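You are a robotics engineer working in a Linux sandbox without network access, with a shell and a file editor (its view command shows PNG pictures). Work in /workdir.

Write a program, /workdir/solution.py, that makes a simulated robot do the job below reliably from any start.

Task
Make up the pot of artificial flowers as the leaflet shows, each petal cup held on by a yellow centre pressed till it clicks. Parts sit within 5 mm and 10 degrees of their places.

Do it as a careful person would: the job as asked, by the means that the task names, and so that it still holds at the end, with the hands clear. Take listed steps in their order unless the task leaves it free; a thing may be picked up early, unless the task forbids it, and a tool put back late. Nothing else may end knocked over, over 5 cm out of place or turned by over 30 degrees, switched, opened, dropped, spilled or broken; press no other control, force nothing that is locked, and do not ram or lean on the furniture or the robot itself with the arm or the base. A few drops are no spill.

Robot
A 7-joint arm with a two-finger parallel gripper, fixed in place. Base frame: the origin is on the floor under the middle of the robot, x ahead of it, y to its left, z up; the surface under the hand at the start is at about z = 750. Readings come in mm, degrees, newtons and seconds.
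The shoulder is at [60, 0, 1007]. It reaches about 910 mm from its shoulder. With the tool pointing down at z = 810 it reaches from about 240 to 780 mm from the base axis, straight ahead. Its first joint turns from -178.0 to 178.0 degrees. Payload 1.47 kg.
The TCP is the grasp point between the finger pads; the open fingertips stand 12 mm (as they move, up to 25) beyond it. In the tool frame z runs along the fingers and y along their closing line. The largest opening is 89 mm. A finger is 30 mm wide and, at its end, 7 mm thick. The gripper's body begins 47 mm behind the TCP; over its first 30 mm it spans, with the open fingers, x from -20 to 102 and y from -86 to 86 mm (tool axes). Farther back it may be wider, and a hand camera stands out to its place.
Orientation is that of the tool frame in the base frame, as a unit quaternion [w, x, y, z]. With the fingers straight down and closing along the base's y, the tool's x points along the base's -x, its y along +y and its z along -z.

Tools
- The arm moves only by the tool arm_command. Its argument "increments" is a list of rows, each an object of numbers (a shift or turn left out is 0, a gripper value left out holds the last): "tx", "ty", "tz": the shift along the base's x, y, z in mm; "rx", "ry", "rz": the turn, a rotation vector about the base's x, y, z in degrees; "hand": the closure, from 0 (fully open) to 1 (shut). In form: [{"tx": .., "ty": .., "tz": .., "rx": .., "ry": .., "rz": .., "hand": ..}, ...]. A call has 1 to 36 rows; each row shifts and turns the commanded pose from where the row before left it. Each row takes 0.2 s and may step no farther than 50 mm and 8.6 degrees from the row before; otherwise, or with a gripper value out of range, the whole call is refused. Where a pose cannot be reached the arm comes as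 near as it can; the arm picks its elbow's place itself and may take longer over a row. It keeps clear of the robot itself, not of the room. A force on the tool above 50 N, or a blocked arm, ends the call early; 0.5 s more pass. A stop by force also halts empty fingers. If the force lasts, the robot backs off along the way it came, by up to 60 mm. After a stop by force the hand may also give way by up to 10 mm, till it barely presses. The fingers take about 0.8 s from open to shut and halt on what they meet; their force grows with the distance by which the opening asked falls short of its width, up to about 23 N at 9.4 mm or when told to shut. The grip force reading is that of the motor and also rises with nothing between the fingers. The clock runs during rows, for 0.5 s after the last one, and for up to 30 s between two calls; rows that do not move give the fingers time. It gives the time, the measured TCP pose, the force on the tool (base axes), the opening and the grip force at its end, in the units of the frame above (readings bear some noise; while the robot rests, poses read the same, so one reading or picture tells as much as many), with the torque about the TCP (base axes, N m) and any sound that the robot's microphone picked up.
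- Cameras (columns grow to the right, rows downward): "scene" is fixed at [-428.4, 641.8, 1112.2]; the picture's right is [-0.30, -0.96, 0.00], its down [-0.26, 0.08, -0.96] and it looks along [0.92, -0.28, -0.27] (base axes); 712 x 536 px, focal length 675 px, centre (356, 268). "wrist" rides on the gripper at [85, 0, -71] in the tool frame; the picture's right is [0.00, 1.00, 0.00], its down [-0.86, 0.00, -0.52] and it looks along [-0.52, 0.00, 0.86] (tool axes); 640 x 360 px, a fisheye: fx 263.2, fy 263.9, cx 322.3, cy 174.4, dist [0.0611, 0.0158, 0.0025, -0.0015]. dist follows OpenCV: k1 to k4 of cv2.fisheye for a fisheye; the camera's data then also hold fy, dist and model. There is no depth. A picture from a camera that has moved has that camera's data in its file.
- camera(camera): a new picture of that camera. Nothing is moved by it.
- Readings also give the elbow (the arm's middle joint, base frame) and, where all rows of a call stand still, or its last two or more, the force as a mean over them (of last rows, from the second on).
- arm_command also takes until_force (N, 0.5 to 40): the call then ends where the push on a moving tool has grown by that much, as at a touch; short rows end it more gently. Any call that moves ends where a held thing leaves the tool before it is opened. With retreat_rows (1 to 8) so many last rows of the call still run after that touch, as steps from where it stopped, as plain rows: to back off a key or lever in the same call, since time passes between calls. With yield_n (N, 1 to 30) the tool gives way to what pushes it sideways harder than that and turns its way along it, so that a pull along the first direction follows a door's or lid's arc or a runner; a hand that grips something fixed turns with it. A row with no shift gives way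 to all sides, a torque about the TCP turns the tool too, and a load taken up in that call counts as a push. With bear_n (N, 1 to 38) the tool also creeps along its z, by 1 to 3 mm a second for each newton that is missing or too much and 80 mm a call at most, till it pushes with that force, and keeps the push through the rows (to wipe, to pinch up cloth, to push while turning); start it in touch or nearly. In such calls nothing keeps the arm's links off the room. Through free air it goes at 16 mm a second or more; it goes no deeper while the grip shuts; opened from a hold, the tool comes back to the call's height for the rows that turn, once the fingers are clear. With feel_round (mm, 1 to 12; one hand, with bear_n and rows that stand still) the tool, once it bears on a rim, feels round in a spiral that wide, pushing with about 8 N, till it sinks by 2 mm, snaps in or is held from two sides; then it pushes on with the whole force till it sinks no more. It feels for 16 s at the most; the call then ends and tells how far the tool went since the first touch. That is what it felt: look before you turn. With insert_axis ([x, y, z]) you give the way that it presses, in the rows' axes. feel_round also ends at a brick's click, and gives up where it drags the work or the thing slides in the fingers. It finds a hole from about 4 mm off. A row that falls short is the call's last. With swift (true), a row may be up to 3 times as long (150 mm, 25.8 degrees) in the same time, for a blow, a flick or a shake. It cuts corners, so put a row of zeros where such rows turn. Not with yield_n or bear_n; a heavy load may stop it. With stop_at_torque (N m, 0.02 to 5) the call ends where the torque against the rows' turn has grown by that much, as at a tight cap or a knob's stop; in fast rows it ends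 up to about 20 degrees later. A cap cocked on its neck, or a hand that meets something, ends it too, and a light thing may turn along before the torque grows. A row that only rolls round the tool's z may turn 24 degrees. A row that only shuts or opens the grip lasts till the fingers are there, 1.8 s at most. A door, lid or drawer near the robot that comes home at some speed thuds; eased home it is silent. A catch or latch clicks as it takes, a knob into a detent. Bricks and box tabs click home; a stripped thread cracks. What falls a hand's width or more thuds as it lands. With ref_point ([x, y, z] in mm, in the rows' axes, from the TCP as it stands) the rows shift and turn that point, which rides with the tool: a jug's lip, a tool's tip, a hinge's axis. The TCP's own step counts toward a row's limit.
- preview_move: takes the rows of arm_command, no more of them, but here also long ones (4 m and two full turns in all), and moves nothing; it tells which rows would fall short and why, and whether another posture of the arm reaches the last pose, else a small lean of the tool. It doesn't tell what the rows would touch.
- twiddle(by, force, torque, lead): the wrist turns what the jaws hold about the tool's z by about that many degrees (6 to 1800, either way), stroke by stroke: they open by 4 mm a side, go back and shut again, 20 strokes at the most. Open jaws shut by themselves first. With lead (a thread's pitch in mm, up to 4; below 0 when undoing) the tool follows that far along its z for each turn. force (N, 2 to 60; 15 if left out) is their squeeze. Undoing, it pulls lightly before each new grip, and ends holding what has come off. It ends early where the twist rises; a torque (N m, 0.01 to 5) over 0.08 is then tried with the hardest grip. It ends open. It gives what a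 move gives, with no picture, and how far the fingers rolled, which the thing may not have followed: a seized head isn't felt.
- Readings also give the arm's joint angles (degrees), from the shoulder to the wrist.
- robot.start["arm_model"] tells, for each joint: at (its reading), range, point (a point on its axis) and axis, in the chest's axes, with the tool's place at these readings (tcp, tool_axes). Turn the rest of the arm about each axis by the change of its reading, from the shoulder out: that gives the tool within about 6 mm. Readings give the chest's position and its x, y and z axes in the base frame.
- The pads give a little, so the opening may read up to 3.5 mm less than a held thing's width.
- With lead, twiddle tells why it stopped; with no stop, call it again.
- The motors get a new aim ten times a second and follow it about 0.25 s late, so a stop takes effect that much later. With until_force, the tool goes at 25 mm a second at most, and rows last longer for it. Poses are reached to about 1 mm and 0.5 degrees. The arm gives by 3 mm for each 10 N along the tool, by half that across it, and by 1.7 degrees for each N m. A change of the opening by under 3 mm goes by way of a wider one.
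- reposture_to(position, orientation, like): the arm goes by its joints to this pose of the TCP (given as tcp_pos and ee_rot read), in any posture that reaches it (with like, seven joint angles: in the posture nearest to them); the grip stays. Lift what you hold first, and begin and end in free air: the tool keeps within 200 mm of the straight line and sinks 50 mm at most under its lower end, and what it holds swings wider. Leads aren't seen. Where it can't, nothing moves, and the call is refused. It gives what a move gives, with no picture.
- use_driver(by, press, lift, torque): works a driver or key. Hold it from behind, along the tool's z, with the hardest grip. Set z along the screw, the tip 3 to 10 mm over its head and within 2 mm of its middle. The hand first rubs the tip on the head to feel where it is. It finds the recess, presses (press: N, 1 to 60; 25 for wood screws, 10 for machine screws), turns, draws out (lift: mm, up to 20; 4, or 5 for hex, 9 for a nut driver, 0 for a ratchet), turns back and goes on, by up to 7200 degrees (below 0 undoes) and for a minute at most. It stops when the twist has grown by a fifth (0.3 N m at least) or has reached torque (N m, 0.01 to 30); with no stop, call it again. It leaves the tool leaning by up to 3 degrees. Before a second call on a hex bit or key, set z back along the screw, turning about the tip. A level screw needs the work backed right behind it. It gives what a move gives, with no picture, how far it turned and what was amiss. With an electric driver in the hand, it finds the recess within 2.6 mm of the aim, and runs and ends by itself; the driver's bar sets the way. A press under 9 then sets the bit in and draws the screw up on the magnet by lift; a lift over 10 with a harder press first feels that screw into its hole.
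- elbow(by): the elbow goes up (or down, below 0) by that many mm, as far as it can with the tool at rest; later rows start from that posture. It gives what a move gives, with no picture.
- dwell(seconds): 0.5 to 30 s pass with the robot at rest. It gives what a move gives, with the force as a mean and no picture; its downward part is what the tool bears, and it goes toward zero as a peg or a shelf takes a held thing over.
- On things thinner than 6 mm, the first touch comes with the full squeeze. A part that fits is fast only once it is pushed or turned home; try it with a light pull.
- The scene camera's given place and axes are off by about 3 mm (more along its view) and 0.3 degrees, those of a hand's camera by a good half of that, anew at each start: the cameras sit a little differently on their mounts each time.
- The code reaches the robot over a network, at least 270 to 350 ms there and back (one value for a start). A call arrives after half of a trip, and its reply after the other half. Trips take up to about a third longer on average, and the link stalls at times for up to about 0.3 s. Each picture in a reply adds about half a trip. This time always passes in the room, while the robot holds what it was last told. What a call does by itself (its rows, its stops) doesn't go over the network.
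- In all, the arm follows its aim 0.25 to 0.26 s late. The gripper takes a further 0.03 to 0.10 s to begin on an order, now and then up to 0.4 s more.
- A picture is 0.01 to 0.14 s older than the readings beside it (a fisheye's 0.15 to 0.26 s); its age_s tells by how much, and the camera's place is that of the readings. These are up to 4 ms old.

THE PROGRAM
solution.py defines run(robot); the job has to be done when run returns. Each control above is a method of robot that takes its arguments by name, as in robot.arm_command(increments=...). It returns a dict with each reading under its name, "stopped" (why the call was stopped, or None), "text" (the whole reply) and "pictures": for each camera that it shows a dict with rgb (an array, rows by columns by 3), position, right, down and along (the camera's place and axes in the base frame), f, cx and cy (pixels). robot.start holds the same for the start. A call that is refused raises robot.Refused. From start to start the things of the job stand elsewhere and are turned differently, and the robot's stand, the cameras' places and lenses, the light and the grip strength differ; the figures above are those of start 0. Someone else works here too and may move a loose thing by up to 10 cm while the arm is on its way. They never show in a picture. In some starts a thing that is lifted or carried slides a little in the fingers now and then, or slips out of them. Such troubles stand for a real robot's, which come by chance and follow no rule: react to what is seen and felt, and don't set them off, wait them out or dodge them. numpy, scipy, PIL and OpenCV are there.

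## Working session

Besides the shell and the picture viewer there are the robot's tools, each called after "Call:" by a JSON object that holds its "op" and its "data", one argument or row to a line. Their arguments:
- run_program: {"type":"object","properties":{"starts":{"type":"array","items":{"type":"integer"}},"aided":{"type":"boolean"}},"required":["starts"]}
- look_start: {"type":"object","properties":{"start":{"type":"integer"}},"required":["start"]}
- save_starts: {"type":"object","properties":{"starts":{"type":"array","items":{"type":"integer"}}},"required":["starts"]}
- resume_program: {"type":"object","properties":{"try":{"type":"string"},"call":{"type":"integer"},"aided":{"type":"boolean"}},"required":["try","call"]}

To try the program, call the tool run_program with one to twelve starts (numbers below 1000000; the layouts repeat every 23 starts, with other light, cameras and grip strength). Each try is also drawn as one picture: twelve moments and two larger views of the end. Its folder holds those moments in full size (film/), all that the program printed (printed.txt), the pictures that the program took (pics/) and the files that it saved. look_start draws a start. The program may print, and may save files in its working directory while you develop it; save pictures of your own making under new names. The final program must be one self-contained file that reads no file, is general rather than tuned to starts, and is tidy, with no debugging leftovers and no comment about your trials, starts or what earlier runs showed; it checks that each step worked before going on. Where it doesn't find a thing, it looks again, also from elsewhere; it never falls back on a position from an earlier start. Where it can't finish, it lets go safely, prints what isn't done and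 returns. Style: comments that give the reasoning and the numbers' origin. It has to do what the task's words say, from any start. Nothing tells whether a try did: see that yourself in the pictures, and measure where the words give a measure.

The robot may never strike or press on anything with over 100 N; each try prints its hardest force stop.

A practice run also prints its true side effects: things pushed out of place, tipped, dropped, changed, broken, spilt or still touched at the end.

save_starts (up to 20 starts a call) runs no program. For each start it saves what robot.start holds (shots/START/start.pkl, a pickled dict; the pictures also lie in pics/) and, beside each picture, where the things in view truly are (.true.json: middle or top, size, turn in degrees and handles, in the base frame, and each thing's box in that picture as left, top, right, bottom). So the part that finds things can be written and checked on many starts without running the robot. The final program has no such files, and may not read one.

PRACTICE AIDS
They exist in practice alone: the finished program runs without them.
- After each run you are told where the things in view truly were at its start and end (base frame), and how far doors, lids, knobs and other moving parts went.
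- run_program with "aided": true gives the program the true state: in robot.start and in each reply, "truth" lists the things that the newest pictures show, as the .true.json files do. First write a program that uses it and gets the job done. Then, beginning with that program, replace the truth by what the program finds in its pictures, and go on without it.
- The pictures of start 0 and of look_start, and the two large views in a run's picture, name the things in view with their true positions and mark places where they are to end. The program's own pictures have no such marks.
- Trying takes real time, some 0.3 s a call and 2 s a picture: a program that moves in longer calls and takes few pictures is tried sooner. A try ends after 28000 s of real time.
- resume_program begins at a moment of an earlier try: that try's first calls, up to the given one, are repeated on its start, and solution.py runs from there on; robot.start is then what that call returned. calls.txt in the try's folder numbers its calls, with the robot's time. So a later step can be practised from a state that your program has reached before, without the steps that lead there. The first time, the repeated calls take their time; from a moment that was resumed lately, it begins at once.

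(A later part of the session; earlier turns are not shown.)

```bash
cd /workdir && cat src/h_job.py; cat dev_tail.py; cat build.py ed.py
```

```text
# ---------------------------------------------------------------------------------------------------------- the job

COUNTS = {POT: 1, BLOCK: 1, HOLDER: 9, SPRIG: 4, STEM: 4, SPIKE: 1, CUP: 4, CENTRE: 4}
# The leaflet's steps: each kind, and the block's holes that its parts go into or stand over.
STEPS = [(BLOCK, Block.MIDDLE), (SPRIG, Block.CORNERS), (STEM, Block.SIDES), (CUP, Block.SIDES),
         (CENTRE, Block.SIDES), (SPIKE, Block.MIDDLE)]
ON_STEM = {CUP: STEM, CENTRE: CUP}              # what has to be there first


class Joint:
    """How a part goes home: its `way` from the first touch to its seat, how far off it may be and still `enter`, the
    `force` that tells a stop, the `step` of a row while it feels its way, and the `play` that frees the fingers."""

    def __init__(self, way, enter, force, step, play):
        self.way, self.enter, self.force, self.step, self.play = way, enter, force, step, play

    def misses(self):
        """Where to try, in the tool's x and y: on the spot, then round it; first along x, where the camera is least sure."""
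        ring = [(0, 0), (0, 0), (1, 0), (-1, 0), (0, 1), (0, -1), (1.6, 1), (-1.6, -1), (1.6, -1), (-1.6, 1)]
        return np.array(ring) * self.enter


# Pocket 60.5 for a block of 58; holes of 7.9 for feet that taper to 2.6; sockets of 4.5 for pins that taper to 2.2.
JOINTS = {BLOCK: Joint(17.0, 1.3, 7.0, 1.2, 8.0), SPRIG: Joint(Block.DEPTH, 2.3, 3.0, 1.5, 10.0),
          STEM: Joint(Block.DEPTH, 2.3, 3.0, 1.5, 12.0), SPIKE: Joint(Block.DEPTH, 2.3, 3.0, 1.5, 12.0),
          CUP: Joint(15.0, 1.1, 2.5, 0.8, 10.0), CENTRE: Joint(9.5, 1.1, 3.0, 0.6, 4.5)}
# A 5.7 mm shaft in a 7.9 mm hole of that depth has 4 degrees of play, and its weight takes them up outward.
SAG = 4.0


class Job(Worker):
    """Makes up the pot. A place is a kind of part and a hole of the block."""

    def part_at(self, kind, hole):
        return next((thing for thing in self.scene.all(kind) if thing.home == hole), None)

    # ---- getting to know the table

    def find_table(self):
        pictures = []
        for toward in (25, -15, 65, -55, 105):
            self.stand_over(toward)
            pictures.append(self.picture())
            mat = find_mat(pictures)
            if mat:
                break
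        else:
            raise Setback("the mat with the parts is not to be seen")
        self.white = mat_colour(pictures, mat)
        self.scene = scene = Scene(mat)
        for picture in pictures:
            picture.classify(self.white)
        scene.find_leaflet(pictures)
        pictures += self.survey()
        fit(mat, pictures, level_moves(3, 0.7))
        scene.find_leaflet(pictures)
        self.take_stock(pictures)
        self.need(POT)
        self.calibrate(self.need(BLOCK)[0])
        for picture in pictures:
            picture.camera = picture.tool * self.mount
        scene.things = scene.all(BLOCK)
        self.take_stock(pictures)

    def take_stock(self, pictures):
        """Looks in the pictures for every thing that is missing from what is known."""
        scene = self.scene
        for kind, count in COUNTS.items():
            if kind is STEM and len(scene.all(STEM) + scene.all(SPIKE)) < COUNTS[STEM] + COUNTS[SPIKE]:
                scene.find_standing(pictures)
            if len(scene.all(kind)) < count:
                scene.find(kind, pictures, count - len(scene.all(kind)))
        log("stock", *[thing for thing in scene.things if any(view in pictures for view in thing.views)])  #dev

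    def calibrate(self, block):
        """Finds how the camera sits on its mount: seen with the hand turned and leaned in different ways, the block's
        holes have to come out at the same places."""
        away, pictures = bearing(block.middle), block.views[:2]
        for slant, side, yaw in ((15, 0, 0), (20, 90, 90), (35, 0, 0), (20, -90, -90), (25, 90, -60)):
            pictures.append(self.look(block.middle, 150, slant, [away + side], away + yaw))
        mouths = np.array([BLOCK.hole(key).p for key in Block.CORNERS + Block.SIDES])
        seen = []
        for picture in pictures:
            alone = Thing(BLOCK, block.pose)
            if fit(alone, [picture], np.r_[shifts(3), turns(1.5)], slacks=(4.0, 2.0, 1.2, 1.0), pull=0.001) > 0.6:
                seen.append((picture, picture.project(alone.pose.to_world(mouths))))

        def unpack(guess):
            return (self.mount * Pose(guess[:3], turn(guess[3:6])),
                    flat_pose(block.pose.p + guess[6:9], block.pose.yaw + guess[9]))

        def errors(guess):
            mount, pose = unpack(guess)
            off = [picture.pixels((picture.tool * mount).to_local(pose.to_world(mouths))) - pixels
                   for picture, pixels in seen]
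            # Pixels are good to about 0.3; the mount to 2 mm and 0.2 degrees, by the robot's description.
            return np.r_[np.ravel(off) / 0.3, guess[:3] / 2, guess[3:6] / 0.2]
        result = least_squares(lambda guess: errors(guess - 10), np.full(10, 10.0), diff_step=0.003, loss="soft_l1")
        log("calibrate", len(seen), result.x - 10, "rms", np.sqrt(np.mean(result.fun ** 2)), block)  #dev
        self.mount, block.pose = unpack(result.x - 10)
        for picture in pictures:
            picture.camera = picture.tool * self.mount
        block.views = pictures[-2:]

    def need(self, kind):
        """The loose things of a kind; if none is known, they are looked for anew, from other places each time."""
        for spread, shift in ((70, 0), (30, 70), (-40, -70)):
            if not self.scene.loose(kind):
                self.take_stock(self.survey(spread, shift))
        if not self.scene.loose(kind):
            raise Setback(f"no {kind.name} is to be found")
        return self.scene.loose(kind)

    def search(self, thing):
        """Looks for a thing that has gone, first round where it was and then all over the table. A part that was put
        into the pot and shows nowhere else is taken to be there after all."""
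        scene, kind = self.scene, thing.kind
        known, spot = len(scene.all(kind)), np.r_[thing.middle[:2], MAT_Z]
        if thing.home is None:
            scene.things.remove(thing)
        pictures = [self.look(spot, 300, 18, [bearing(spot) + side]) for side in (60, -60)]
        others = list(scene.things)
        scene.find(kind, pictures, 1)
        if scene.things == others:
            pictures += self.survey(50)
            scene.find(kind, pictures, 1)
        if len(scene.all(kind)) > known:
            scene.things.remove(thing)
        self.take_stock(pictures)

    # ---- the places

    def seat(self, kind, hole):
        """The pose of a part that is home in a place."""
        if kind is BLOCK:
            return self.need(POT)[0].pose * Pose(UP * Pot.POCKET_FLOOR)
        if kind in ON_STEM:
            return self.part_at(STEM, hole).pose * Pose(UP * (CUP_SEAT if kind is CUP else CENTRE_SEAT))
        return self.scene.all(BLOCK)[0].pose * BLOCK.hole(hole) * Pose(-UP * JOINTS[kind].way)

    def carriers(self, kind, hole):
        """What the fingers come close to by design: the pot round the block, the flower under a cup or a centre."""
        if kind is BLOCK:
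            return self.scene.all(POT)
        return [self.part_at(below, hole) for below in (STEM, CUP) if kind in ON_STEM]

    def move_pot(self, change):
        for thing in self.scene.things:
            if thing.kind is POT or thing.home is not None:
                thing.pose = change * thing.pose

    def track_pot(self, picture, gain=0.08):
        """Fits the pot, or the block's empty holes once that is in; False if they do not show. The pot seldom moves, so
        what is known stands unless the picture suits another pose better by `gain`."""
        seen = Thing(POT, self.scene.all(POT)[0].pose)
        block = self.part_at(BLOCK, (0, 0))
        if block:
            keys = [key for key in Block.CORNERS + Block.SIDES + Block.MIDDLE
                    if not any(self.part_at(kind, key) for kind in (SPRIG, STEM, SPIKE))
                    and picture.shows(block.pose.to_world(BLOCK.hole(key).p))]
            if not keys:
                return False
            seen = Thing(Holes(keys), block.pose)
        known, before = seen.pose, match(seen, [picture])
        score = fit(seen, [picture], level_moves(1.5, 1.0))
        log("track", seen, seen.pose.p - known.p, wrap(seen.pose.yaw - known.yaw), before, len(keys) if block else 0)  #dev
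        if score > max(before + gain, 0.5):
            self.move_pot(seen.pose * known.inverse())
        return score > 0.4

    def find_pot(self):
        """Looks down at the pot between the flowers; where it has been moved, finds it by its rim."""
        def look_down(distance):
            pot = self.scene.all(POT)[0]
            return self.look(pot.middle, distance, 8, pot.pose.yaw + np.arange(45, 360, 90.0))

        if self.track_pot(look_down(290)):
            return
        pot, table = self.scene.all(POT)[0], Scene(self.scene.mat)
        table.leaflet = self.scene.leaflet
        pictures = [self.look(pot.middle, 320, 15, [bearing(pot.middle) + side]) for side in (90, -90)]
        tries = [table.explain(POT, place, pictures) for place in table.signs(POT, pictures)[:6] + [pot.middle]]
        found = max(filter(None, tries), key=lambda thing: thing.score, default=None)
        log("find pot", found)  #dev
        if not found or found.score < 0.35:
            raise Setback("the pot is not to be seen")
        self.move_pot(flat_pose(found.pose.p, pot.pose.yaw + wrap(found.pose.yaw - pot.pose.yaw, 90)) * pot.pose.inverse())
        self.track_pot(look_down(270), 0.0)

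    def track_stem(self, hole, pictures):
        """Fits a stem, which leans loosely in its hole, and moves its cup along with it; False if it does not show."""
        stem, cup = self.part_at(STEM, hole), self.part_at(CUP, hole)
        seen = Thing(FLOWER if cup else STEM, stem.pose, sunk=85.0)
        moves = np.r_[turns(1.5, stem.pose.R.T[:2]), shifts(0.5 if len(pictures) > 1 else 0.05, stem.pose.z)]
        fit(seen, pictures, moves, stem.pose.along(stem.sunk / 2), contrast=0.8 if cup else 0.4)
        log("stem", seen, "tip moved", seen.pose.along(126) - stem.pose.along(126), [match(seen, [p]) for p in pictures])  #dev
        if max(match(seen, [picture]) for picture in pictures) < (0.2 if cup else 0.4):
            return False
        stem.pose = seen.pose
        if cup:
            cup.pose = self.seat(CUP, hole)
        return True

    # ---- one part

    def fetch(self, kind, hole):
        """Picks up the loose part that is easiest to take to the place. One that cannot be taken there as it lies is
        first carried to a free spot."""
        def shifting(hold):
            return self.placing(kind, hold.pose, hold.width + 8, spots, [thing])[0]

        seats, carriers = [(0.0, self.seat(kind, hole))], self.carriers(kind, hole)
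        inserting = {hold: self.placing(kind, hold.pose, hold.width + 8, seats, carriers)[0] for hold in HOLDS[kind]}
        least = min(hold.cost + cost for hold, cost in inserting.items())
        if least == np.inf:
            raise Setback("the hand cannot get to its place")
        for _ in range(4):
            plans = [(min(self.picking(thing, HOLDS[kind], inserting.get)[0] - least,
                          7 + self.picking(thing, SHIFTING_HOLDS[kind])[0]), thing) for thing in self.need(kind)]
            thing = min(plans, key=lambda plan: plan[0])[1]
            self.inspect(thing)
            cost, direct = self.picking(thing, HOLDS[kind], inserting.get)
            log("fetch", thing, "cost", cost, least, [plan[0] for plan in plans])  #dev
            if cost > least + 8:
                spots = self.free_seats(thing)
                shift_cost, shift = self.picking(thing, SHIFTING_HOLDS[kind] + HOLDS[kind], shifting)
                log("shift", shift_cost, len(spots))  #dev
                if shift_cost + least + 1 < cost:
                    self.grasp(thing, *shift[1:])
                    self.put_down(spots)
                    continue
            if direct is None:
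                break
            self.grasp(thing, *direct[1:])
            return self.measure_clearly()
        raise Setback(f"the {kind.name} cannot be grasped where it is")

    def approach(self, kind, hole, thorough):
        """Brings the held part over its place and sights that anew, `thorough`ly from one more side. Returns the tool's
        pose for the part at home."""
        for last in (False, True):
            seat, pictures = self.seat(kind, hole), []
            _, best = self.placing(kind, self.in_hand, self.hold.width + 8, [(0.0, seat)],
                                   [self.held, *self.carriers(kind, hole)])
            if best is None:
                raise Setback(f"the {kind.name} cannot be put in as it is held")
            tool = best[1]
            if thorough and kind in ON_STEM:
                pictures = [self.look(seat.p, 150, 25, bearing(tool.R[:, 0]) + np.array([80, -80]))]
            elif thorough and kind is BLOCK:
                self.track_pot(self.look(self.scene.all(POT)[0].middle, 200, 5, [bearing(tool.R[:, 0])]), 0.0)
            self.travel(tool.moved(seat.z * (JOINTS[kind].way + (30 if kind in ON_STEM else 16))))
            pictures.append(self.picture())
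            if kind.height < 100:
                self.measure_held(pictures[-1])
            if self.track_stem(hole, pictures) if kind in ON_STEM else self.track_pot(pictures[-1]) or last:
                return self.aligned(kind, tool, self.in_hand, self.seat(kind, hole))
            if not last:
                self.find_pot()
        raise Lost(self.part_at(ON_STEM[kind], hole), f"the {ON_STEM[kind].name} is not in its place")

    def push(self, kind, tool, seat):
        """Sets the held part over its place and pushes it in by feel. True if it came home: a centre clicks, the
        others come to a stop at their full depth."""
        arm, joint = self.arm, JOINTS[kind]
        over = tool.moved(seat.z * (joint.way + 3))
        if arm.feel(over, 4, joint.force):
            arm.settle(over, self.in_hand.p, seat.z, joint.enter / 3)
            arm.feel(tool.moved(-seat.z * 6), joint.step, joint.force)
        foot = seat.to_local(arm.pose.to_world(self.in_hand.p))
        log("push", kind.name, "foot", frame(seat.z, arm.pose.R[:, 0]).T @ seat.R @ foot, "force", arm.pose.R.T @ arm.force, bool(arm.stopped), [l for l in arm.text.split("\n") if "heard" in l])  #dev
        if "snap" in arm.text if kind is CENTRE else arm.stopped and foot[2] < 4:
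            return True
        arm.feel(arm.aim.moved(seat.z * max(joint.way + 8 - foot[2], 1)), 4, 10)
        return False

    def insert(self, kind, hole):
        """Takes the held part to its place, and tries until it is home. After a miss it may have slid in the fingers."""
        joint, thing = JOINTS[kind], self.held
        for number, miss in enumerate(joint.misses()):
            if number % 3 == 1 and kind.height > 100:
                self.measure_clearly()
            tool, seat = self.approach(kind, hole, number % 4 == 0), self.seat(kind, hole)
            if self.push(kind, tool.moved(frame(seat.z, tool.R[:, 0])[:, :2] @ miss), seat):
                self.release(joint.play)
                thing.home, thing.pose = hole, seat
                if kind.height > 100:
                    thing.sunk, pivot = joint.way, seat.along(joint.way / 2)
                    axes = turn(unit(np.cross(UP, seat.z)) * SAG * (kind is STEM)) @ seat.R
                    thing.pose = Pose(pivot - axes[:, 2] * joint.way / 2, axes)
                return
        raise Setback(f"the {kind.name} does not go in")

    def shows_home(self, thing, picture):
        if thing.kind is BLOCK:
            return self.track_pot(picture, 0.0)
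        if thing.kind is CUP:
            return self.track_stem(thing.home, [picture])
        rod = self.part_at(STEM, thing.home) if thing.kind is CENTRE else thing
        seen = Thing(thing.kind, thing.pose, sunk=thing.sunk + 40 * (thing.kind in (STEM, SPIKE)))
        fit(seen, [picture], turns(2.0, thing.pose.R.T[:2]), rod.pose.along(rod.sunk / 2))
        log("check", seen, seen.middle - thing.middle)  #dev
        return seen.score > 0.35

    def check(self, thing):
        """Looks whether a part stands in its place now that the fingers are off it; in doubt, from two more sides."""
        outward = bearing(thing.pose.z)
        if not self.shows_home(thing, self.picture()) and \
                not any(self.shows_home(thing, self.look(thing.middle, 170, 22, [outward + side])) for side in (130, -130)):
            raise Lost(thing, f"the {thing.kind.name} did not stay in its place")

    def recover(self, setback):
        """Empties the hand after a setback, and finds again what has gone."""
        arm, lost = self.arm, [setback.thing] if isinstance(setback, Lost) else []
        if self.held and not arm.holding:
            self.held.pose = arm.pose * self.in_hand
            lost, self.held = lost + [self.held], None
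        try:
            if self.held:
                self.put_down()
        except Lost as gone:
            lost.append(gone.thing)
        for thing in lost:
            self.search(thing)

    def ready_for(self, kind, hole):
        """Whether a place is empty, and what it rests on is there."""
        under = self.part_at(ON_STEM[kind], hole) if kind in ON_STEM else kind is BLOCK or self.part_at(BLOCK, (0, 0))
        return bool(under) and not self.part_at(kind, hole)

    def fill(self, kind, hole):
        """Gets a part into a place, with a few fresh starts after setbacks."""
        setback = None
        for attempt in range(7):
            log("==", kind.name, hole)  #dev
            try:
                self.recover(setback)
                if attempt == 6 or not self.ready_for(kind, hole):
                    return
                self.fetch(kind, hole)
                self.insert(kind, hole)
                return self.check(self.part_at(kind, hole))
            except Setback as why:
                print(f"{kind.name}: {why}")
                setback = why

    def make_up(self):
        self.find_table()
        for _ in range(2):
            for kind, holes in STEPS:
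                for hole in holes:
                    if self.ready_for(kind, hole):
                        self.fill(kind, hole)
        pot = self.scene.all(POT)[0]  #dev
        for side in (45, 135, 225, 315):  #dev
            picture = self.look(pot.middle + UP * 80, 200, 25, [pot.pose.yaw + side])  #dev
            log("audit", [(t.kind.name[-5:], match(t, [picture])) for t in self.scene.things if t.home])  #dev
        self.stand_over(bearing(self.scene.mat.pose.p))


def run(robot):
    Job(robot).make_up()


# ---- dev only
import pickle,time,traceback,os
_L=open('log.txt','w'); _N=[0]; _META=[]; _J=[None]
def _f(x):
    if isinstance(x,Thing): return '<%s %s t%.1f b%.0f s%.2f>'%(x.kind.name.split()[-1],_f(x.pose.along(x.kind.height/2)),x.tilt,bearing(x.pose.z) if x.kind.round else x.pose.yaw,x.score)
    if isinstance(x,(float,np.floating)): return '%.2f'%x
    if isinstance(x,np.ndarray): return '['+' '.join('%.1f'%v if x.size<4 else '%.2f'%v for v in x.ravel())+']'
    if isinstance(x,(list,tuple)): return '('+' '.join(map(_f,x))+')'
    return str(x)
def log(*a): _L.write('c%d p%d '%(_N[0],len(_META)-1)+' '.join(map(_f,a))+'\n'); _L.flush()
_print=print
def print(*a): log('PRINT',*a); _print(*a)
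class _R:
    def __init__(s,r): s.r=r; s.start=r.start; s.Refused=r.Refused; s.truth=None
    def __getattr__(s,n):
        def f(**k):
            o=getattr(s.r,n)(**k); _N[0]+=1
            if n=='camera': s.truth=o.get('truth'); s.last=o['pictures'][k['camera']]
            ex=[l for l in o['text'].split('\n') if l and not l.startswith(('clock','tcp_pos','ee_rot','wrist_force','moment','width','grasp_force','joint','elbow','chest','mean force'))] if n!='camera' else []
            if ex and not ('until_force' in k and len(ex)==1 and o['stopped'] and 'left' not in ex[0]): log('   >>',ex)
            return o
        return f
_pic=Worker.picture
def _picture(s):
    p=_pic(s); d={k:v for k,v in s.robot.last.items() if k!='rgb'}
    d.update(joints=s.arm.joints,elbow=s.arm.elbow,held=s.held.kind.name if s.held else None,ih=(s.in_hand.p,s.in_hand.R,s.hold.height) if s.held else None,call=_N[0],tcp=p.tool.p,R=p.tool.R,w=s.arm.opening,white=s.white,mount=(s.mount.p,s.mount.R),truth=s.robot.truth,png=cv2.imencode('.png',p.rgb)[1],
        things=[(t.kind.name,)+((lambda q:(q.p,q.R))(p.tool*s.in_hand if t is s.held else t.pose))+(t.sunk,t.home) for t in (s.scene.things if s.scene else [])])
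    _META.append(1)
    with open('shots.pkl','ab') as f: pickle.dump(d,f)
    return p
Worker.picture=_picture
_run=run
def run(robot):
    t0=time.time()
    try: _run(_R(robot))
    except Exception: log(traceback.format_exc()); raise
    finally: log('END cpu %.0f real %.0f'%(time.process_time(),time.time()-t0))
import glob,sys
src=''.join(open(f).read() for f in sorted(glob.glob('/workdir/src/*.py')))
open('/workdir/core.py','w').write(src)
if len(sys.argv)>1:
    if sys.argv[1]=='dev': src+=open('/workdir/dev_tail.py').read()
    else: src=''.join(l for l in src.splitlines(True) if not l.rstrip().endswith('#dev'))
    open('/workdir/solution.py','w').write(src)
print(len(src.splitlines()),'lines')
def sub(f,a,b):
    f='src/'+f if not f.endswith('_tail.py') else f
    s=open(f).read(); assert s.count(a)==1,(f,s.count(a),a); open(f,'w').write(s.replace(a,b))
def between(f,a,b,new):
    f='src/'+f; s=open(f).read(); i=s.index(a); j=s.index(b,i) if b else len(s); open(f,'w').write(s[:i]+new+s[j:])
```

```bash
cd /workdir && cat t_show.py rl.py tl.py t_plan.py t_find.py lg.sh; ls runs | tail -12
```

```text
from rl import *
import sys
run=sys.argv[1]; D=load(run); ims=[]
box=None
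for a in sys.argv[2:]:
    if a.startswith('b'): box=list(map(int,a[1:].split(','))); continue
    n=int(a.rstrip('d')); d=D[n]; p=P(d)
    th=T(D[min(n+1,len(D)-1)]) if a.endswith('d') else []
    x0,y0,x1,y1,s=box or (0,0,640,360,1)
    im=draw(p,[t for t in T(d)] if a.endswith('d') else [],s)[y0*s:y1*s,x0*s:x1*s]
    ims.append(label(np.ascontiguousarray(im),n))
sheet(ims,max(1,min(len(ims),1500//ims[0].shape[1])))
from tl import *
KINDS={k.name:k for k in (POT,BLOCK,HOLDER,SPRIG,STEM,SPIKE,CUP,CENTRE)}
def load(run):
    out=[]
    with open(f'runs/{run}/shots.pkl','rb') as f:
        while True:
            try: out.append(pickle.load(f))
            except EOFError: return out
def P(d):
    d=dict(d); d['rgb']=cv2.imdecode(d['png'],1)
    return Picture(d,Pose(d['tcp'],d['R']),d['w'],d['white'],Pose(*d['mount']) if length(d['mount'][0])>20 else Pose([85,0,-71.5],turn([-24.42,-24.42,87.6]))*Pose([-.44,-1.86,-.66],turn([-.27,.25,.17])))
def T(d):
    out=[]
    for n,p,R,sunk,home in d['things']:
        t=Thing(KINDS[n],Pose(p,R),sunk=sunk); t.home=home; out.append(t)
    return out
def scene(i):
    L=pickle.load(open(f'v/scene{i}.pkl','rb'))
    K=dict(KINDS,mat=MAT,leaflet=LEAFLET)
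    th=[Thing(K[n],Pose(p,R),s,sunk) for n,p,R,s,sunk in L]
    sc=Scene(th[0]); sc.leaflet=th[1]; sc.things=th[2:]; return sc
from core import *
import core,pickle,time
from tools_truth import truth
from lib0 import save,plane,onz,facing
def shots(i): return pickle.load(open(f'runs/{"015" if i<12 else "016"}_start{i}/shots.pkl','rb'))
def given(P): return Pose(P['tcp'],P['R']).inverse()*Pose(P['position'],np.array([P['right'],P['down'],P['along']]).T)
def pic(P,white=(1,1,.92),mount=None): return Picture(P,Pose(P['tcp'],P['R']),P.get('w',88.8),white,given(P)*(mount or Pose([0,0,0])))
def draw(p,things,scale=2,box=None,slack=0.):
    im=cv2.resize(np.clip((p.rgb/255.)**.75*255,0,255).astype(np.uint8),None,fx=scale,fy=scale,interpolation=cv2.INTER_CUBIC)
    for t in things:
        eye=p.camera.p; pose=Pose(t.pose.p,frame(t.pose.z,eye-t.pose.p)) if t.kind.round else t.pose
        e=t.edges(pose.to_local(eye),.3); X=pose.to_world((e.inner+e.outer)/2)
        for (u,v),s in zip((p.project(X)+.5)*scale-.5,p.shows(X)):
            if abs(u)<9999 and abs(v)<9999: cv2.circle(im,(int(round(u)),int(round(v))),1,(255,0,255) if s else (0,128,255),-1)
    if box is not None:
        u,v=(p.project(np.array(box[0],float))*scale).astype(int); h=box[1]*scale
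        im=np.pad(im,((3*h,3*h),(3*h,3*h),(0,0)))[np.clip(v,-h,im.shape[0]+h)+2*h:,np.clip(u,-h,im.shape[1]+h)+2*h:][:2*h,:2*h]
    return np.ascontiguousarray(im)
def sheet(ims,n,name='v/a.png'):
    h=max(i.shape[0] for i in ims); w=max(i.shape[1] for i in ims)
    ims=[np.pad(i,((0,h-i.shape[0]+2),(0,w-i.shape[1]+2),(0,0))) for i in ims]
    while len(ims)%n: ims.append(ims[0]*0)
    save(name,np.vstack([np.hstack(ims[k:k+n]) for k in range(0,len(ims),n)]))
def label(im,t): cv2.putText(im,str(t),(3,14),0,.5,(255,255,0),1); return im
from rl import *
import sys
st0=pickle.load(open('shots/7/start.pkl','rb'))
class Fake:
    def __init__(s): 
        s.start=st0; s.p=Pose([460,200,1110],tool_axes(heading(-65)*24,25)); s.w=88.9; s.t=0; s.J=[0]*7; s.reach=Reach(st0); s.job=None
    def reply(s):
        x,y,z,w=Rotation.from_matrix(s.p.R).as_quat(); s.J=s.reach.solve([s.p])[0][0]
        return {'ee_rot':[w,x,y,z],'tcp_pos':s.p.p,'width':s.w,'joint angles':s.J,'wrist_force':[0,0,0],'elbow':[*(s.p.p[:2]*.2+[48,0]),1300],'stopped':None,'text':''}
    def arm_command(s,increments,**k):
        for r in increments:
            assert length(np.array([r.get(a,0) for a in('tx','ty','tz')]))<50 and length(np.array([r.get(a,0) for a in('rx','ry','rz')]))<8.6, r
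            s.p=Pose(s.p.p+[r.get(a,0) for a in('tx','ty','tz')],turn([r.get(a,0) for a in('rx','ry','rz')])@s.p.R)
            if 'hand' in r: s.w=88.9*(1-r['hand']) if r['hand']<1 else s.gw
        s.t+=.2*len(increments)+.9; return s.reply()
    def elbow(s,by): return s.reply()
    def reposture_to(s,position,orientation,like):
        w,x,y,z=orientation; s.p=Pose(position,Rotation.from_quat([x,y,z,w]).as_matrix()); s.t+=4; return s.reply()
OUT=[]
class J(Job):
    def clear_route(s,g,a):
        r=super().clear_route(g,a)
        if a<14 or (r and len(r)>4): OUT.append('R%d/%d'%(a,len(r or [])))
        return r
    def picture(s): s.robot.t+=.6; return None
    def refit(s,*a): pass
    def inspect_ends(s,c):
        for side in (180,0): s.look(c.middle,135,45,[bearing(c.pose.z)+side])
    def measure_held(s,p): return True
    def track_pot(s,*p): return True
    def track_stem(s,h,p): return True
    def check(s,t): pass
    def search(s,t): pass
    def grasp(s,t,tool,hold): s.robot.gw=hold.width; OUT.append('%s'%(hold.name[:3],) if hold not in HOLDS[t.kind][:2] else ''); super().grasp(t,tool,hold)
    def push(s,kind,tool,seat): s.arm.feel(tool,1.5,3); return True
    def find_table(s): s.arm.note(s.robot.reply()); s.arm.aim=s.arm.pose
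    def need(s,k):
        if not s.scene.loose(k): raise Setback('none')
        return s.scene.loose(k)
    def put_down(s,seats=None):
        t=s.held; s.scene.explain=lambda *a: Thing(t.kind,t.pose); super().put_down(seats); OUT.append('->t%d'%t.tilt)
def lg(*a):
    if a[0]=='==' and OUT and OUT[-1].startswith(('!!','|')): return
    if a[0]=='==': OUT.append('|'+a[1].split()[-1][:3])
    if a[0]=='fetch': OUT.append('%.1f'%a[3])
    if a[0]=='shift': OUT.append('SHIFT%.1f/%d'%a[1:3])
    if a[0].startswith('travel'): OUT.append('REPOSTURE')
core.match=lambda *a:0; core.log=lg; core.print=lambda s: OUT.append('!!'+s[-22:]) if not any(o=='!!'+s[-22:] for o in OUT[-6:]) else None
if __name__=='__main__':
  for i in map(int,sys.argv[1:]):
    OUT.clear(); t0=time.process_time(); r=Fake(); j=J(r); j.scene=scene(i)
    for c in j.scene.all(CENTRE):
        if c.tilt>45 and j.scene.beyond_mat(c.pose.p)>j.scene.beyond_mat(c.pose.along(25)): c.pose=c.pose*Pose(UP*25,turn(EAST*180))
    for c in j.scene.all(CENTRE):
        if c.tilt<10: c.pose=Pose([*c.pose.p[:2],758 if c.pose.p[2]>755 else 750])
    for c in j.scene.all(CUP):
        if j.scene.beyond_mat(c.pose.p)<-10: c.pose=Pose([*c.pose.p[:2],758])
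    j.make_up()
    print(i,'cpu %.0f robot %.0f'%(time.process_time()-t0,r.t),' '.join(o for o in OUT if o)[:520],flush=True)
from tl import *
import sys
WANT=[(POT,1),(BLOCK,1),(HOLDER,9),(SPRIG,4),(CUP,4),(CENTRE,4)]
def survey(i):
    S=shots(i); mat=find_mat([pic(S[0])]); m0=mat.score; w=mat_colour([pic(S[0])],mat)
    ps=[pic(s,w) for s in S]; fit(mat,ps,level_moves(3,.7)); sc=Scene(mat); sc.find_leaflet(ps)
    for k,n in WANT: sc.find(k,ps,n)
    sc.find_standing(ps); sc.m0=m0
    return sc,ps
NAMES={POT:'square pot',BLOCK:'stem block',SPRIG:'leaf sprig',CUP:'petal cup',CENTRE:'flower centre',STEM:'flower stem',SPIKE:'bud spike'}
if __name__=='__main__':
  for i in map(int,sys.argv[1:]):
    t0=time.process_time(); sc,ps=survey(i); T=truth(i)
    lf=sc.mat.pose.inverse()*sc.leaflet.pose
    s='%d %.0fs mat %.2f/%.2f lf %.2f (%d,%d,%d) H%d:%.2f'%(i,time.process_time()-t0,sc.m0,sc.mat.score,sc.leaflet.score,*lf.p[:2],lf.yaw,len(sc.all(HOLDER)),min(h.score for h in sc.all(HOLDER)))
    for k,n in NAMES.items():
        s+=' |'+k.name.split()[-1][:3]
        for th in sc.all(k):
            c=th.pose.along(k.height/2); t=min([t for t in T if t['name']==n],key=lambda t:length(c-t['centre'])); d=length(c-t['centre'])
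            s+=' %d'%(th.score*100)
            if k is CENTRE: s+='L' if th.tilt>45 else ''
            if k is not CENTRE or d<20:
                if d>3: s+='(d%d)'%d
                if abs(th.tilt-t['tilt'])>6: s+='(t%d/%d)'%(th.tilt,t['tilt'])
    print(s,flush=True)
    pickle.dump([(t.kind.name,t.pose.p,t.pose.R,t.score,t.sunk) for t in [sc.mat,sc.leaflet]+sc.things],open(f'v/scene{i}.pkl','wb'))
#!/bin/bash
# lg.sh RUN pattern before after [nth]
f=runs/$1/log.txt
n=$(grep -n -- "$2" $f | sed -n "${5:-1}p" | cut -d: -f1)
sed -n "$((n-$3>0?n-$3:1)),$((n+$4))p" $f | grep -v "elbow\|out of reach" | sed 's/the force on the tool changed by as much as was asked; the commanded pose now lies on the row.s line, as far along as the tool got//' | cut -c1-${W:-175}
019_start7
020_start7
021_start7
022_start7
023_start0
023_start10
023_start2
023_start21
023_start3
023_start6
023_start7
023_start9
```

```bash
cd /workdir && grep -n "PRINT\|fetch\|shift\|stock" runs/023_start9/log.txt | cut -c1-220 | head -24; echo; grep -n "PRINT\|left\|stock" runs/023_start3/log.txt | cut -c1-200 | head -8
```

```text
4:c22 p8 stock <pot [433.4 354.9 791.0] t0.0 b47 s0.97> <block [311.6 261.8 775.0] t0.0 b63 s0.84> <holder [259.0 483.3 774.5] t0.0 b46 s0.90> <holder [256.8 348.6 774.5] t0.0 b47 s0.88> <holder [324.4 422.1 774.5] t0.0 
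6:c33 p13 stock <pot [435.4 354.0 791.0] t0.0 b47 s0.99> <holder [261.1 482.1 774.5] t0.0 b47 s0.93> <holder [259.0 347.7 774.5] t0.0 b46 s0.92> <holder [326.7 421.0 774.5] t0.0 b47 s0.91> <holder [193.1 409.3 774.5] t0.
9:c35 p14 fetch <block [313.8 261.3 775.0] t0.0 b63 s0.86> cost 0.05 0.00 (0.14)
20:c57 p20 fetch <sprig [118.9 430.0 772.4] t75.2 b130 s0.69> cost 1.28 0.30 (0.96 8.19 18.49 0.84)
29:c77 p25 fetch <sprig [258.1 307.8 781.3] t66.5 b-48 s0.68> cost 1.03 0.30 (0.83 8.01 18.65)
32:c85 p26 PRINT leaf sprig: the fingers missed the leaf sprig
35:c87 p27 fetch <sprig [256.0 309.0 780.4] t65.5 b-48 s0.55> cost 2.35 0.30 (1.94 7.90 18.40)
38:c94 p28 PRINT leaf sprig: the fingers missed the leaf sprig
41:c96 p29 fetch <sprig [256.5 309.2 782.5] t63.9 b-48 s0.69> cost 1.90 0.30 (1.45 7.99 18.32)
44:c103 p30 PRINT leaf sprig: the fingers missed the leaf sprig
47:c105 p31 fetch <sprig [256.2 308.8 781.9] t63.7 b-48 s0.54> cost 3.96 0.30 (3.46 7.89 18.42)
50:c113 p32 PRINT leaf sprig: the fingers missed the leaf sprig
53:c115 p33 PRINT leaf sprig: the leaf sprig is no longer where it was
55:c119 p35 stock <sprig [248.8 305.8 768.7] t71.6 b-57 s0.90>
57:c121 p36 fetch <sprig [248.6 306.2 770.3] t72.8 b-57 s0.78> cost 1.09 0.30 (8.36 18.33 0.87)
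66:c140 p41 fetch <sprig [275.9 540.2 775.4] t72.0 b4 s0.66> cost inf 0.30 (8.38 18.31)
67:c140 p41 shift 2.02 16
72:c155 p44 fetch <sprig [123.3 418.5 773.1] t76.7 b-142 s0.83> cost 1.13 0.30 (0.60 13.70)
81:c174 p49 fetch <sprig [306.2 496.7 774.4] t77.3 b49 s0.64> cost inf 0.30 (13.57)
82:c174 p49 shift 6.36 16
86:c181 p50 PRINT leaf sprig: it slipped out of the fingers
88:c185 p52 stock <sprig [310.4 509.9 774.3] t73.2 b44 s0.76>
90:c187 p53 fetch <sprig [309.9 509.5 773.6] t73.6 b43 s0.80> cost inf 0.30 (11.12)
91:c187 p53 shift 4.99 16

6:c26 p8 stock <pot [540.8 39.3 791.0] t0.0 b25 s0.99> <block [355.1 14.6 775.0] t0.0 b62 s0.96> <holder [491.9 153.3 774.5] t0.0 b90 s0.98> <holder [491.3 243.4 774.5] t0.0 b3 s0.98> <holder [391.1 2
8:c37 p13 stock <pot [540.9 40.9 791.0] t0.0 b25 s0.99> <holder [491.9 155.0 774.5] t0.0 b90 s0.98> <holder [491.2 245.1 774.5] t0.0 b88 s0.98> <holder [391.0 243.7 774.5] t0.0 b90 s0.97> <holder [392
18:c48 p16    >> (stopped in row 11: the held thing left the tool; the commanded pose is now the measured one)
19:c48 p16 PRINT stem block: it slipped out of the fingers
30:c74 p26 stock
40:c95 p34 stock
43:c117 p42 stock
47:c137 p50 stock
```

```bash
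cd /workdir && python t_show.py 023_start9 20 24 25 26 49 50 >/dev/null; cp v/a.png v/b.png; python t_show.py 023_start3 16 17 18 20; sed -n 20,34p runs/023_start9/log.txt | cut -c1-200
```

```text
c57 p20 fetch <sprig [118.9 430.0 772.4] t75.2 b130 s0.69> cost 1.28 0.30 (0.96 8.19 18.49 0.84)
c60 p21 refit <sprig [118.8 430.0 772.4] t74.2 b129 s0.84> moved [-0.5 0.0 -1.0] scores (0.84 0.74 0.95)
c62 p21 grasp (96 45 9 6 14) width 11.50 force [-0.3 0.1 0.1] err [0.6 0.4 0.5]
c64 p22 held <sprig [119.7 428.8 799.5] t75.9 b130 s0.79> foot [2.8 -0.3 -1.7] turn 1.89 (0.79 0.77) shows 0.75
c67 p23 track <holes [435.6 353.2 819.0] t0.0 b47 s0.67> [-0.1 -0.8 0.0] -0.15 0.72 1
c71 p23 push leaf sprig foot [0.1 -0.6 -2.1] force [0.3 -0.8 -0.9] True ()
c75 p24 check <sprig [433.9 391.7 857.2] t26.3 b93 s0.96> [-0.4 -2.9 1.6]
c75 p24 == leaf sprig (-1 1)
c77 p25 refit <sprig [258.1 307.8 781.3] t66.5 b-48 s0.68> moved [-2.6 2.0 4.8] scores (0.80 0.76 0.48)
c77 p25 fetch <sprig [258.1 307.8 781.3] t66.5 b-48 s0.68> cost 1.03 0.30 (0.83 8.01 18.65)
c80 p26 refit <sprig [256.6 308.4 781.3] t65.5 b-48 s0.56> moved [-1.5 0.2 -0.8] scores (0.69 0.61 0.39)
c83 p26 grasp (96 45 9 6 14) width 0.20 force [-0.4 -0.3 -0.7] err [-0.8 0.3 0.5]
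c85 p26 PRINT leaf sprig: the fingers missed the leaf sprig
c85 p26 == leaf sprig (-1 1)
c87 p27 refit <sprig [256.0 309.0 780.4] t65.5 b-48 s0.55> moved [-0.5 0.5 -1.0] scores (0.65 0.39 0.61)
```

View /workdir/v/b.png

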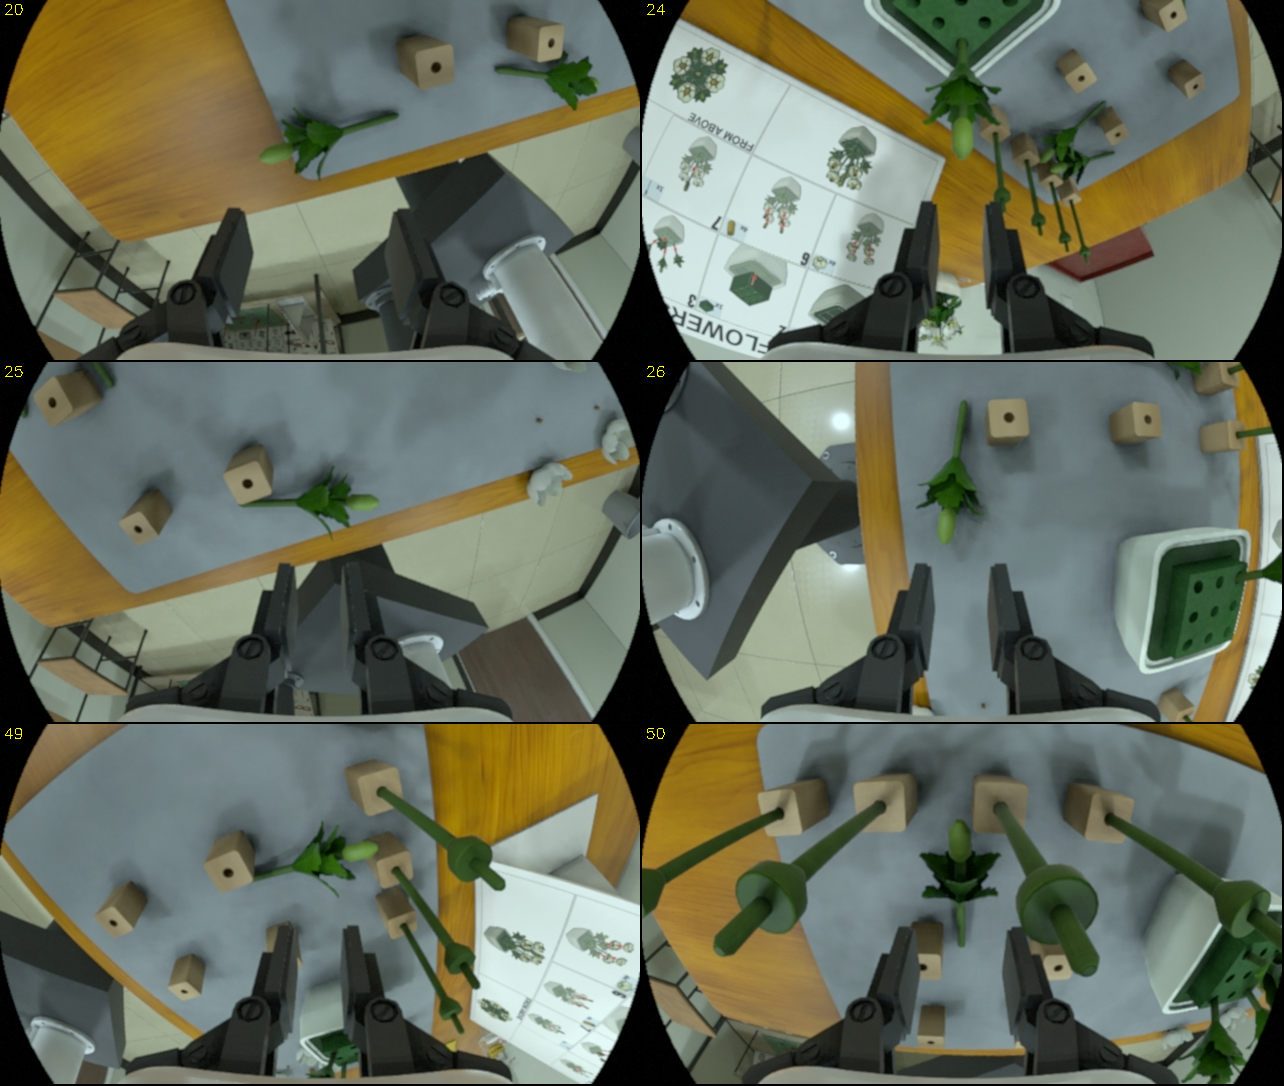

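View /workdir/v/a.png

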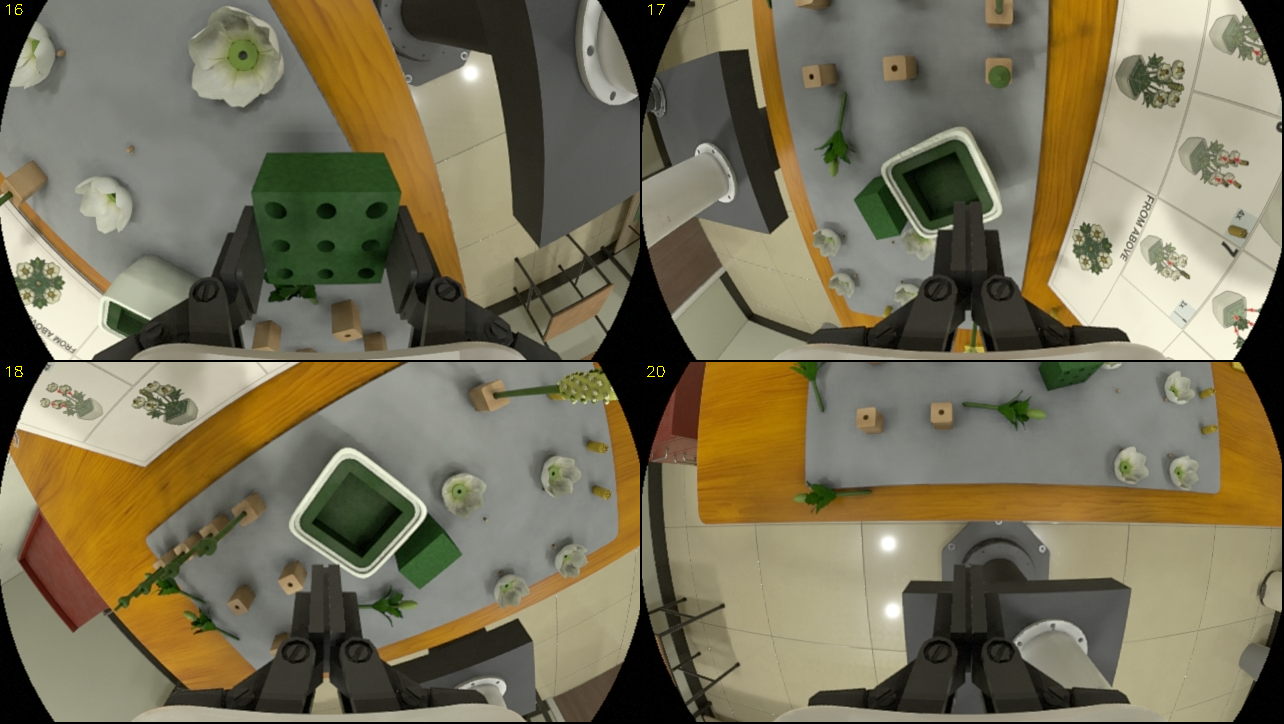

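```bash
cd /workdir && grep -h -A1 "robot's body" runs/023_*/log.txt | grep -v "^--" | cut -c1-230 | head -30; grep -h "travel: rep" runs/023_*/log.txt | cut -c1-150 | head -20
```

```text
c639 p164    >> (out of reach, approached as far as the arm can: row 10 (row 10: the arm would meet the robot's body; short by 1.0 mm and 4.0 degrees))
c640 p164    >> (out of reach, approached as far as the arm can: row 5 (row 5: the arm would meet the robot's body; short by 1.0 mm and 4.0 degrees))
c640 p164 travel: reposture True [143.5 117.5 833.1] [146.0 117.9 843.5] (174.00 -94.80 -72.00 165.40 -59.50 139.40 -64.30)
c641 p164    >> (out of reach, approached as far as the arm can: row 1 (row 1: the arm would meet the robot's body; short by 14.0 mm and 0.0 degrees))
c642 p164    >> (out of reach, approached as far as the arm can: row 1 (row 1: the arm would meet the robot's body; short by 6.0 mm and 0.0 degrees))
c645 p164    >> (out of reach, approached as far as the arm can: row 6 (row 6: the arm would meet the robot's body; short by 6.0 mm and 4.0 degrees))
c645 p164 travel: reposture True [143.5 117.5 833.1] [133.7 141.1 842.5] (170.00 -63.30 -64.80 167.00 -57.60 112.40 -107.00)
c646 p164    >> (out of reach, approached as far as the arm can: row 2 (row 2: the arm would meet the robot's body; short by 10.0 mm and 0.0 degrees))
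c648 p164 PRINT petal cup: there is no clear way there
c208 p56    >> (out of reach, approached as far as the arm can: row 26 (row 26: the arm would meet the robot's body; short by 3.0 mm and 3.0 degrees))
c208 p56 travel: reposture True [38.9 343.1 814.6] [46.5 346.0 868.7] (127.20 -19.60 -16.30 160.10 -68.30 49.40 117.60)
c209 p56    >> (out of reach, approached as far as the arm can: row 2 (row 2: the arm would meet the robot's body; short by 20.0 mm and 0.0 degrees))
c212 p56    >> (out of reach, approached as far as the arm can: row 16 (row 16: the arm would meet the robot's body; short by 9.0 mm and 1.0 degrees))
c213 p56    >> (out of reach, approached as far as the arm can: row 1 (row 1: the arm would meet the robot's body; short by 6.0 mm and 1.0 degrees))
c213 p56 travel: reposture True [38.9 343.1 814.6] [41.0 352.0 822.4] (81.30 -8.90 28.30 159.40 -74.80 37.10 133.60)
c214 p56    >> (out of reach, approached as far as the arm can: row 2 (row 2: the arm would meet the robot's body; short by 35.0 mm and 0.0 degrees))
c216 p56 PRINT leaf sprig: there is no clear way there
c530 p134 travel: reposture True [505.8 -2.8 952.5] [505.6 -2.2 956.8] (-22.00 -16.80 27.00 141.60 -18.50 36.00 15.50)
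c640 p164 travel: reposture True [143.5 117.5 833.1] [146.0 117.9 843.5] (174.00 -94.80 -72.00 165.40 -59.50 139.40 -64.30)
c645 p164 travel: reposture True [143.5 117.5 833.1] [133.7 141.1 842.5] (170.00 -63.30 -64.80 167.00 -57.60 112.40 -107.00)
c208 p56 travel: reposture True [38.9 343.1 814.6] [46.5 346.0 868.7] (127.20 -19.60 -16.30 160.10 -68.30 49.40 117.60)
c213 p56 travel: reposture True [38.9 343.1 814.6] [41.0 352.0 822.4] (81.30 -8.90 28.30 159.40 -74.80 37.10 133.60)
```

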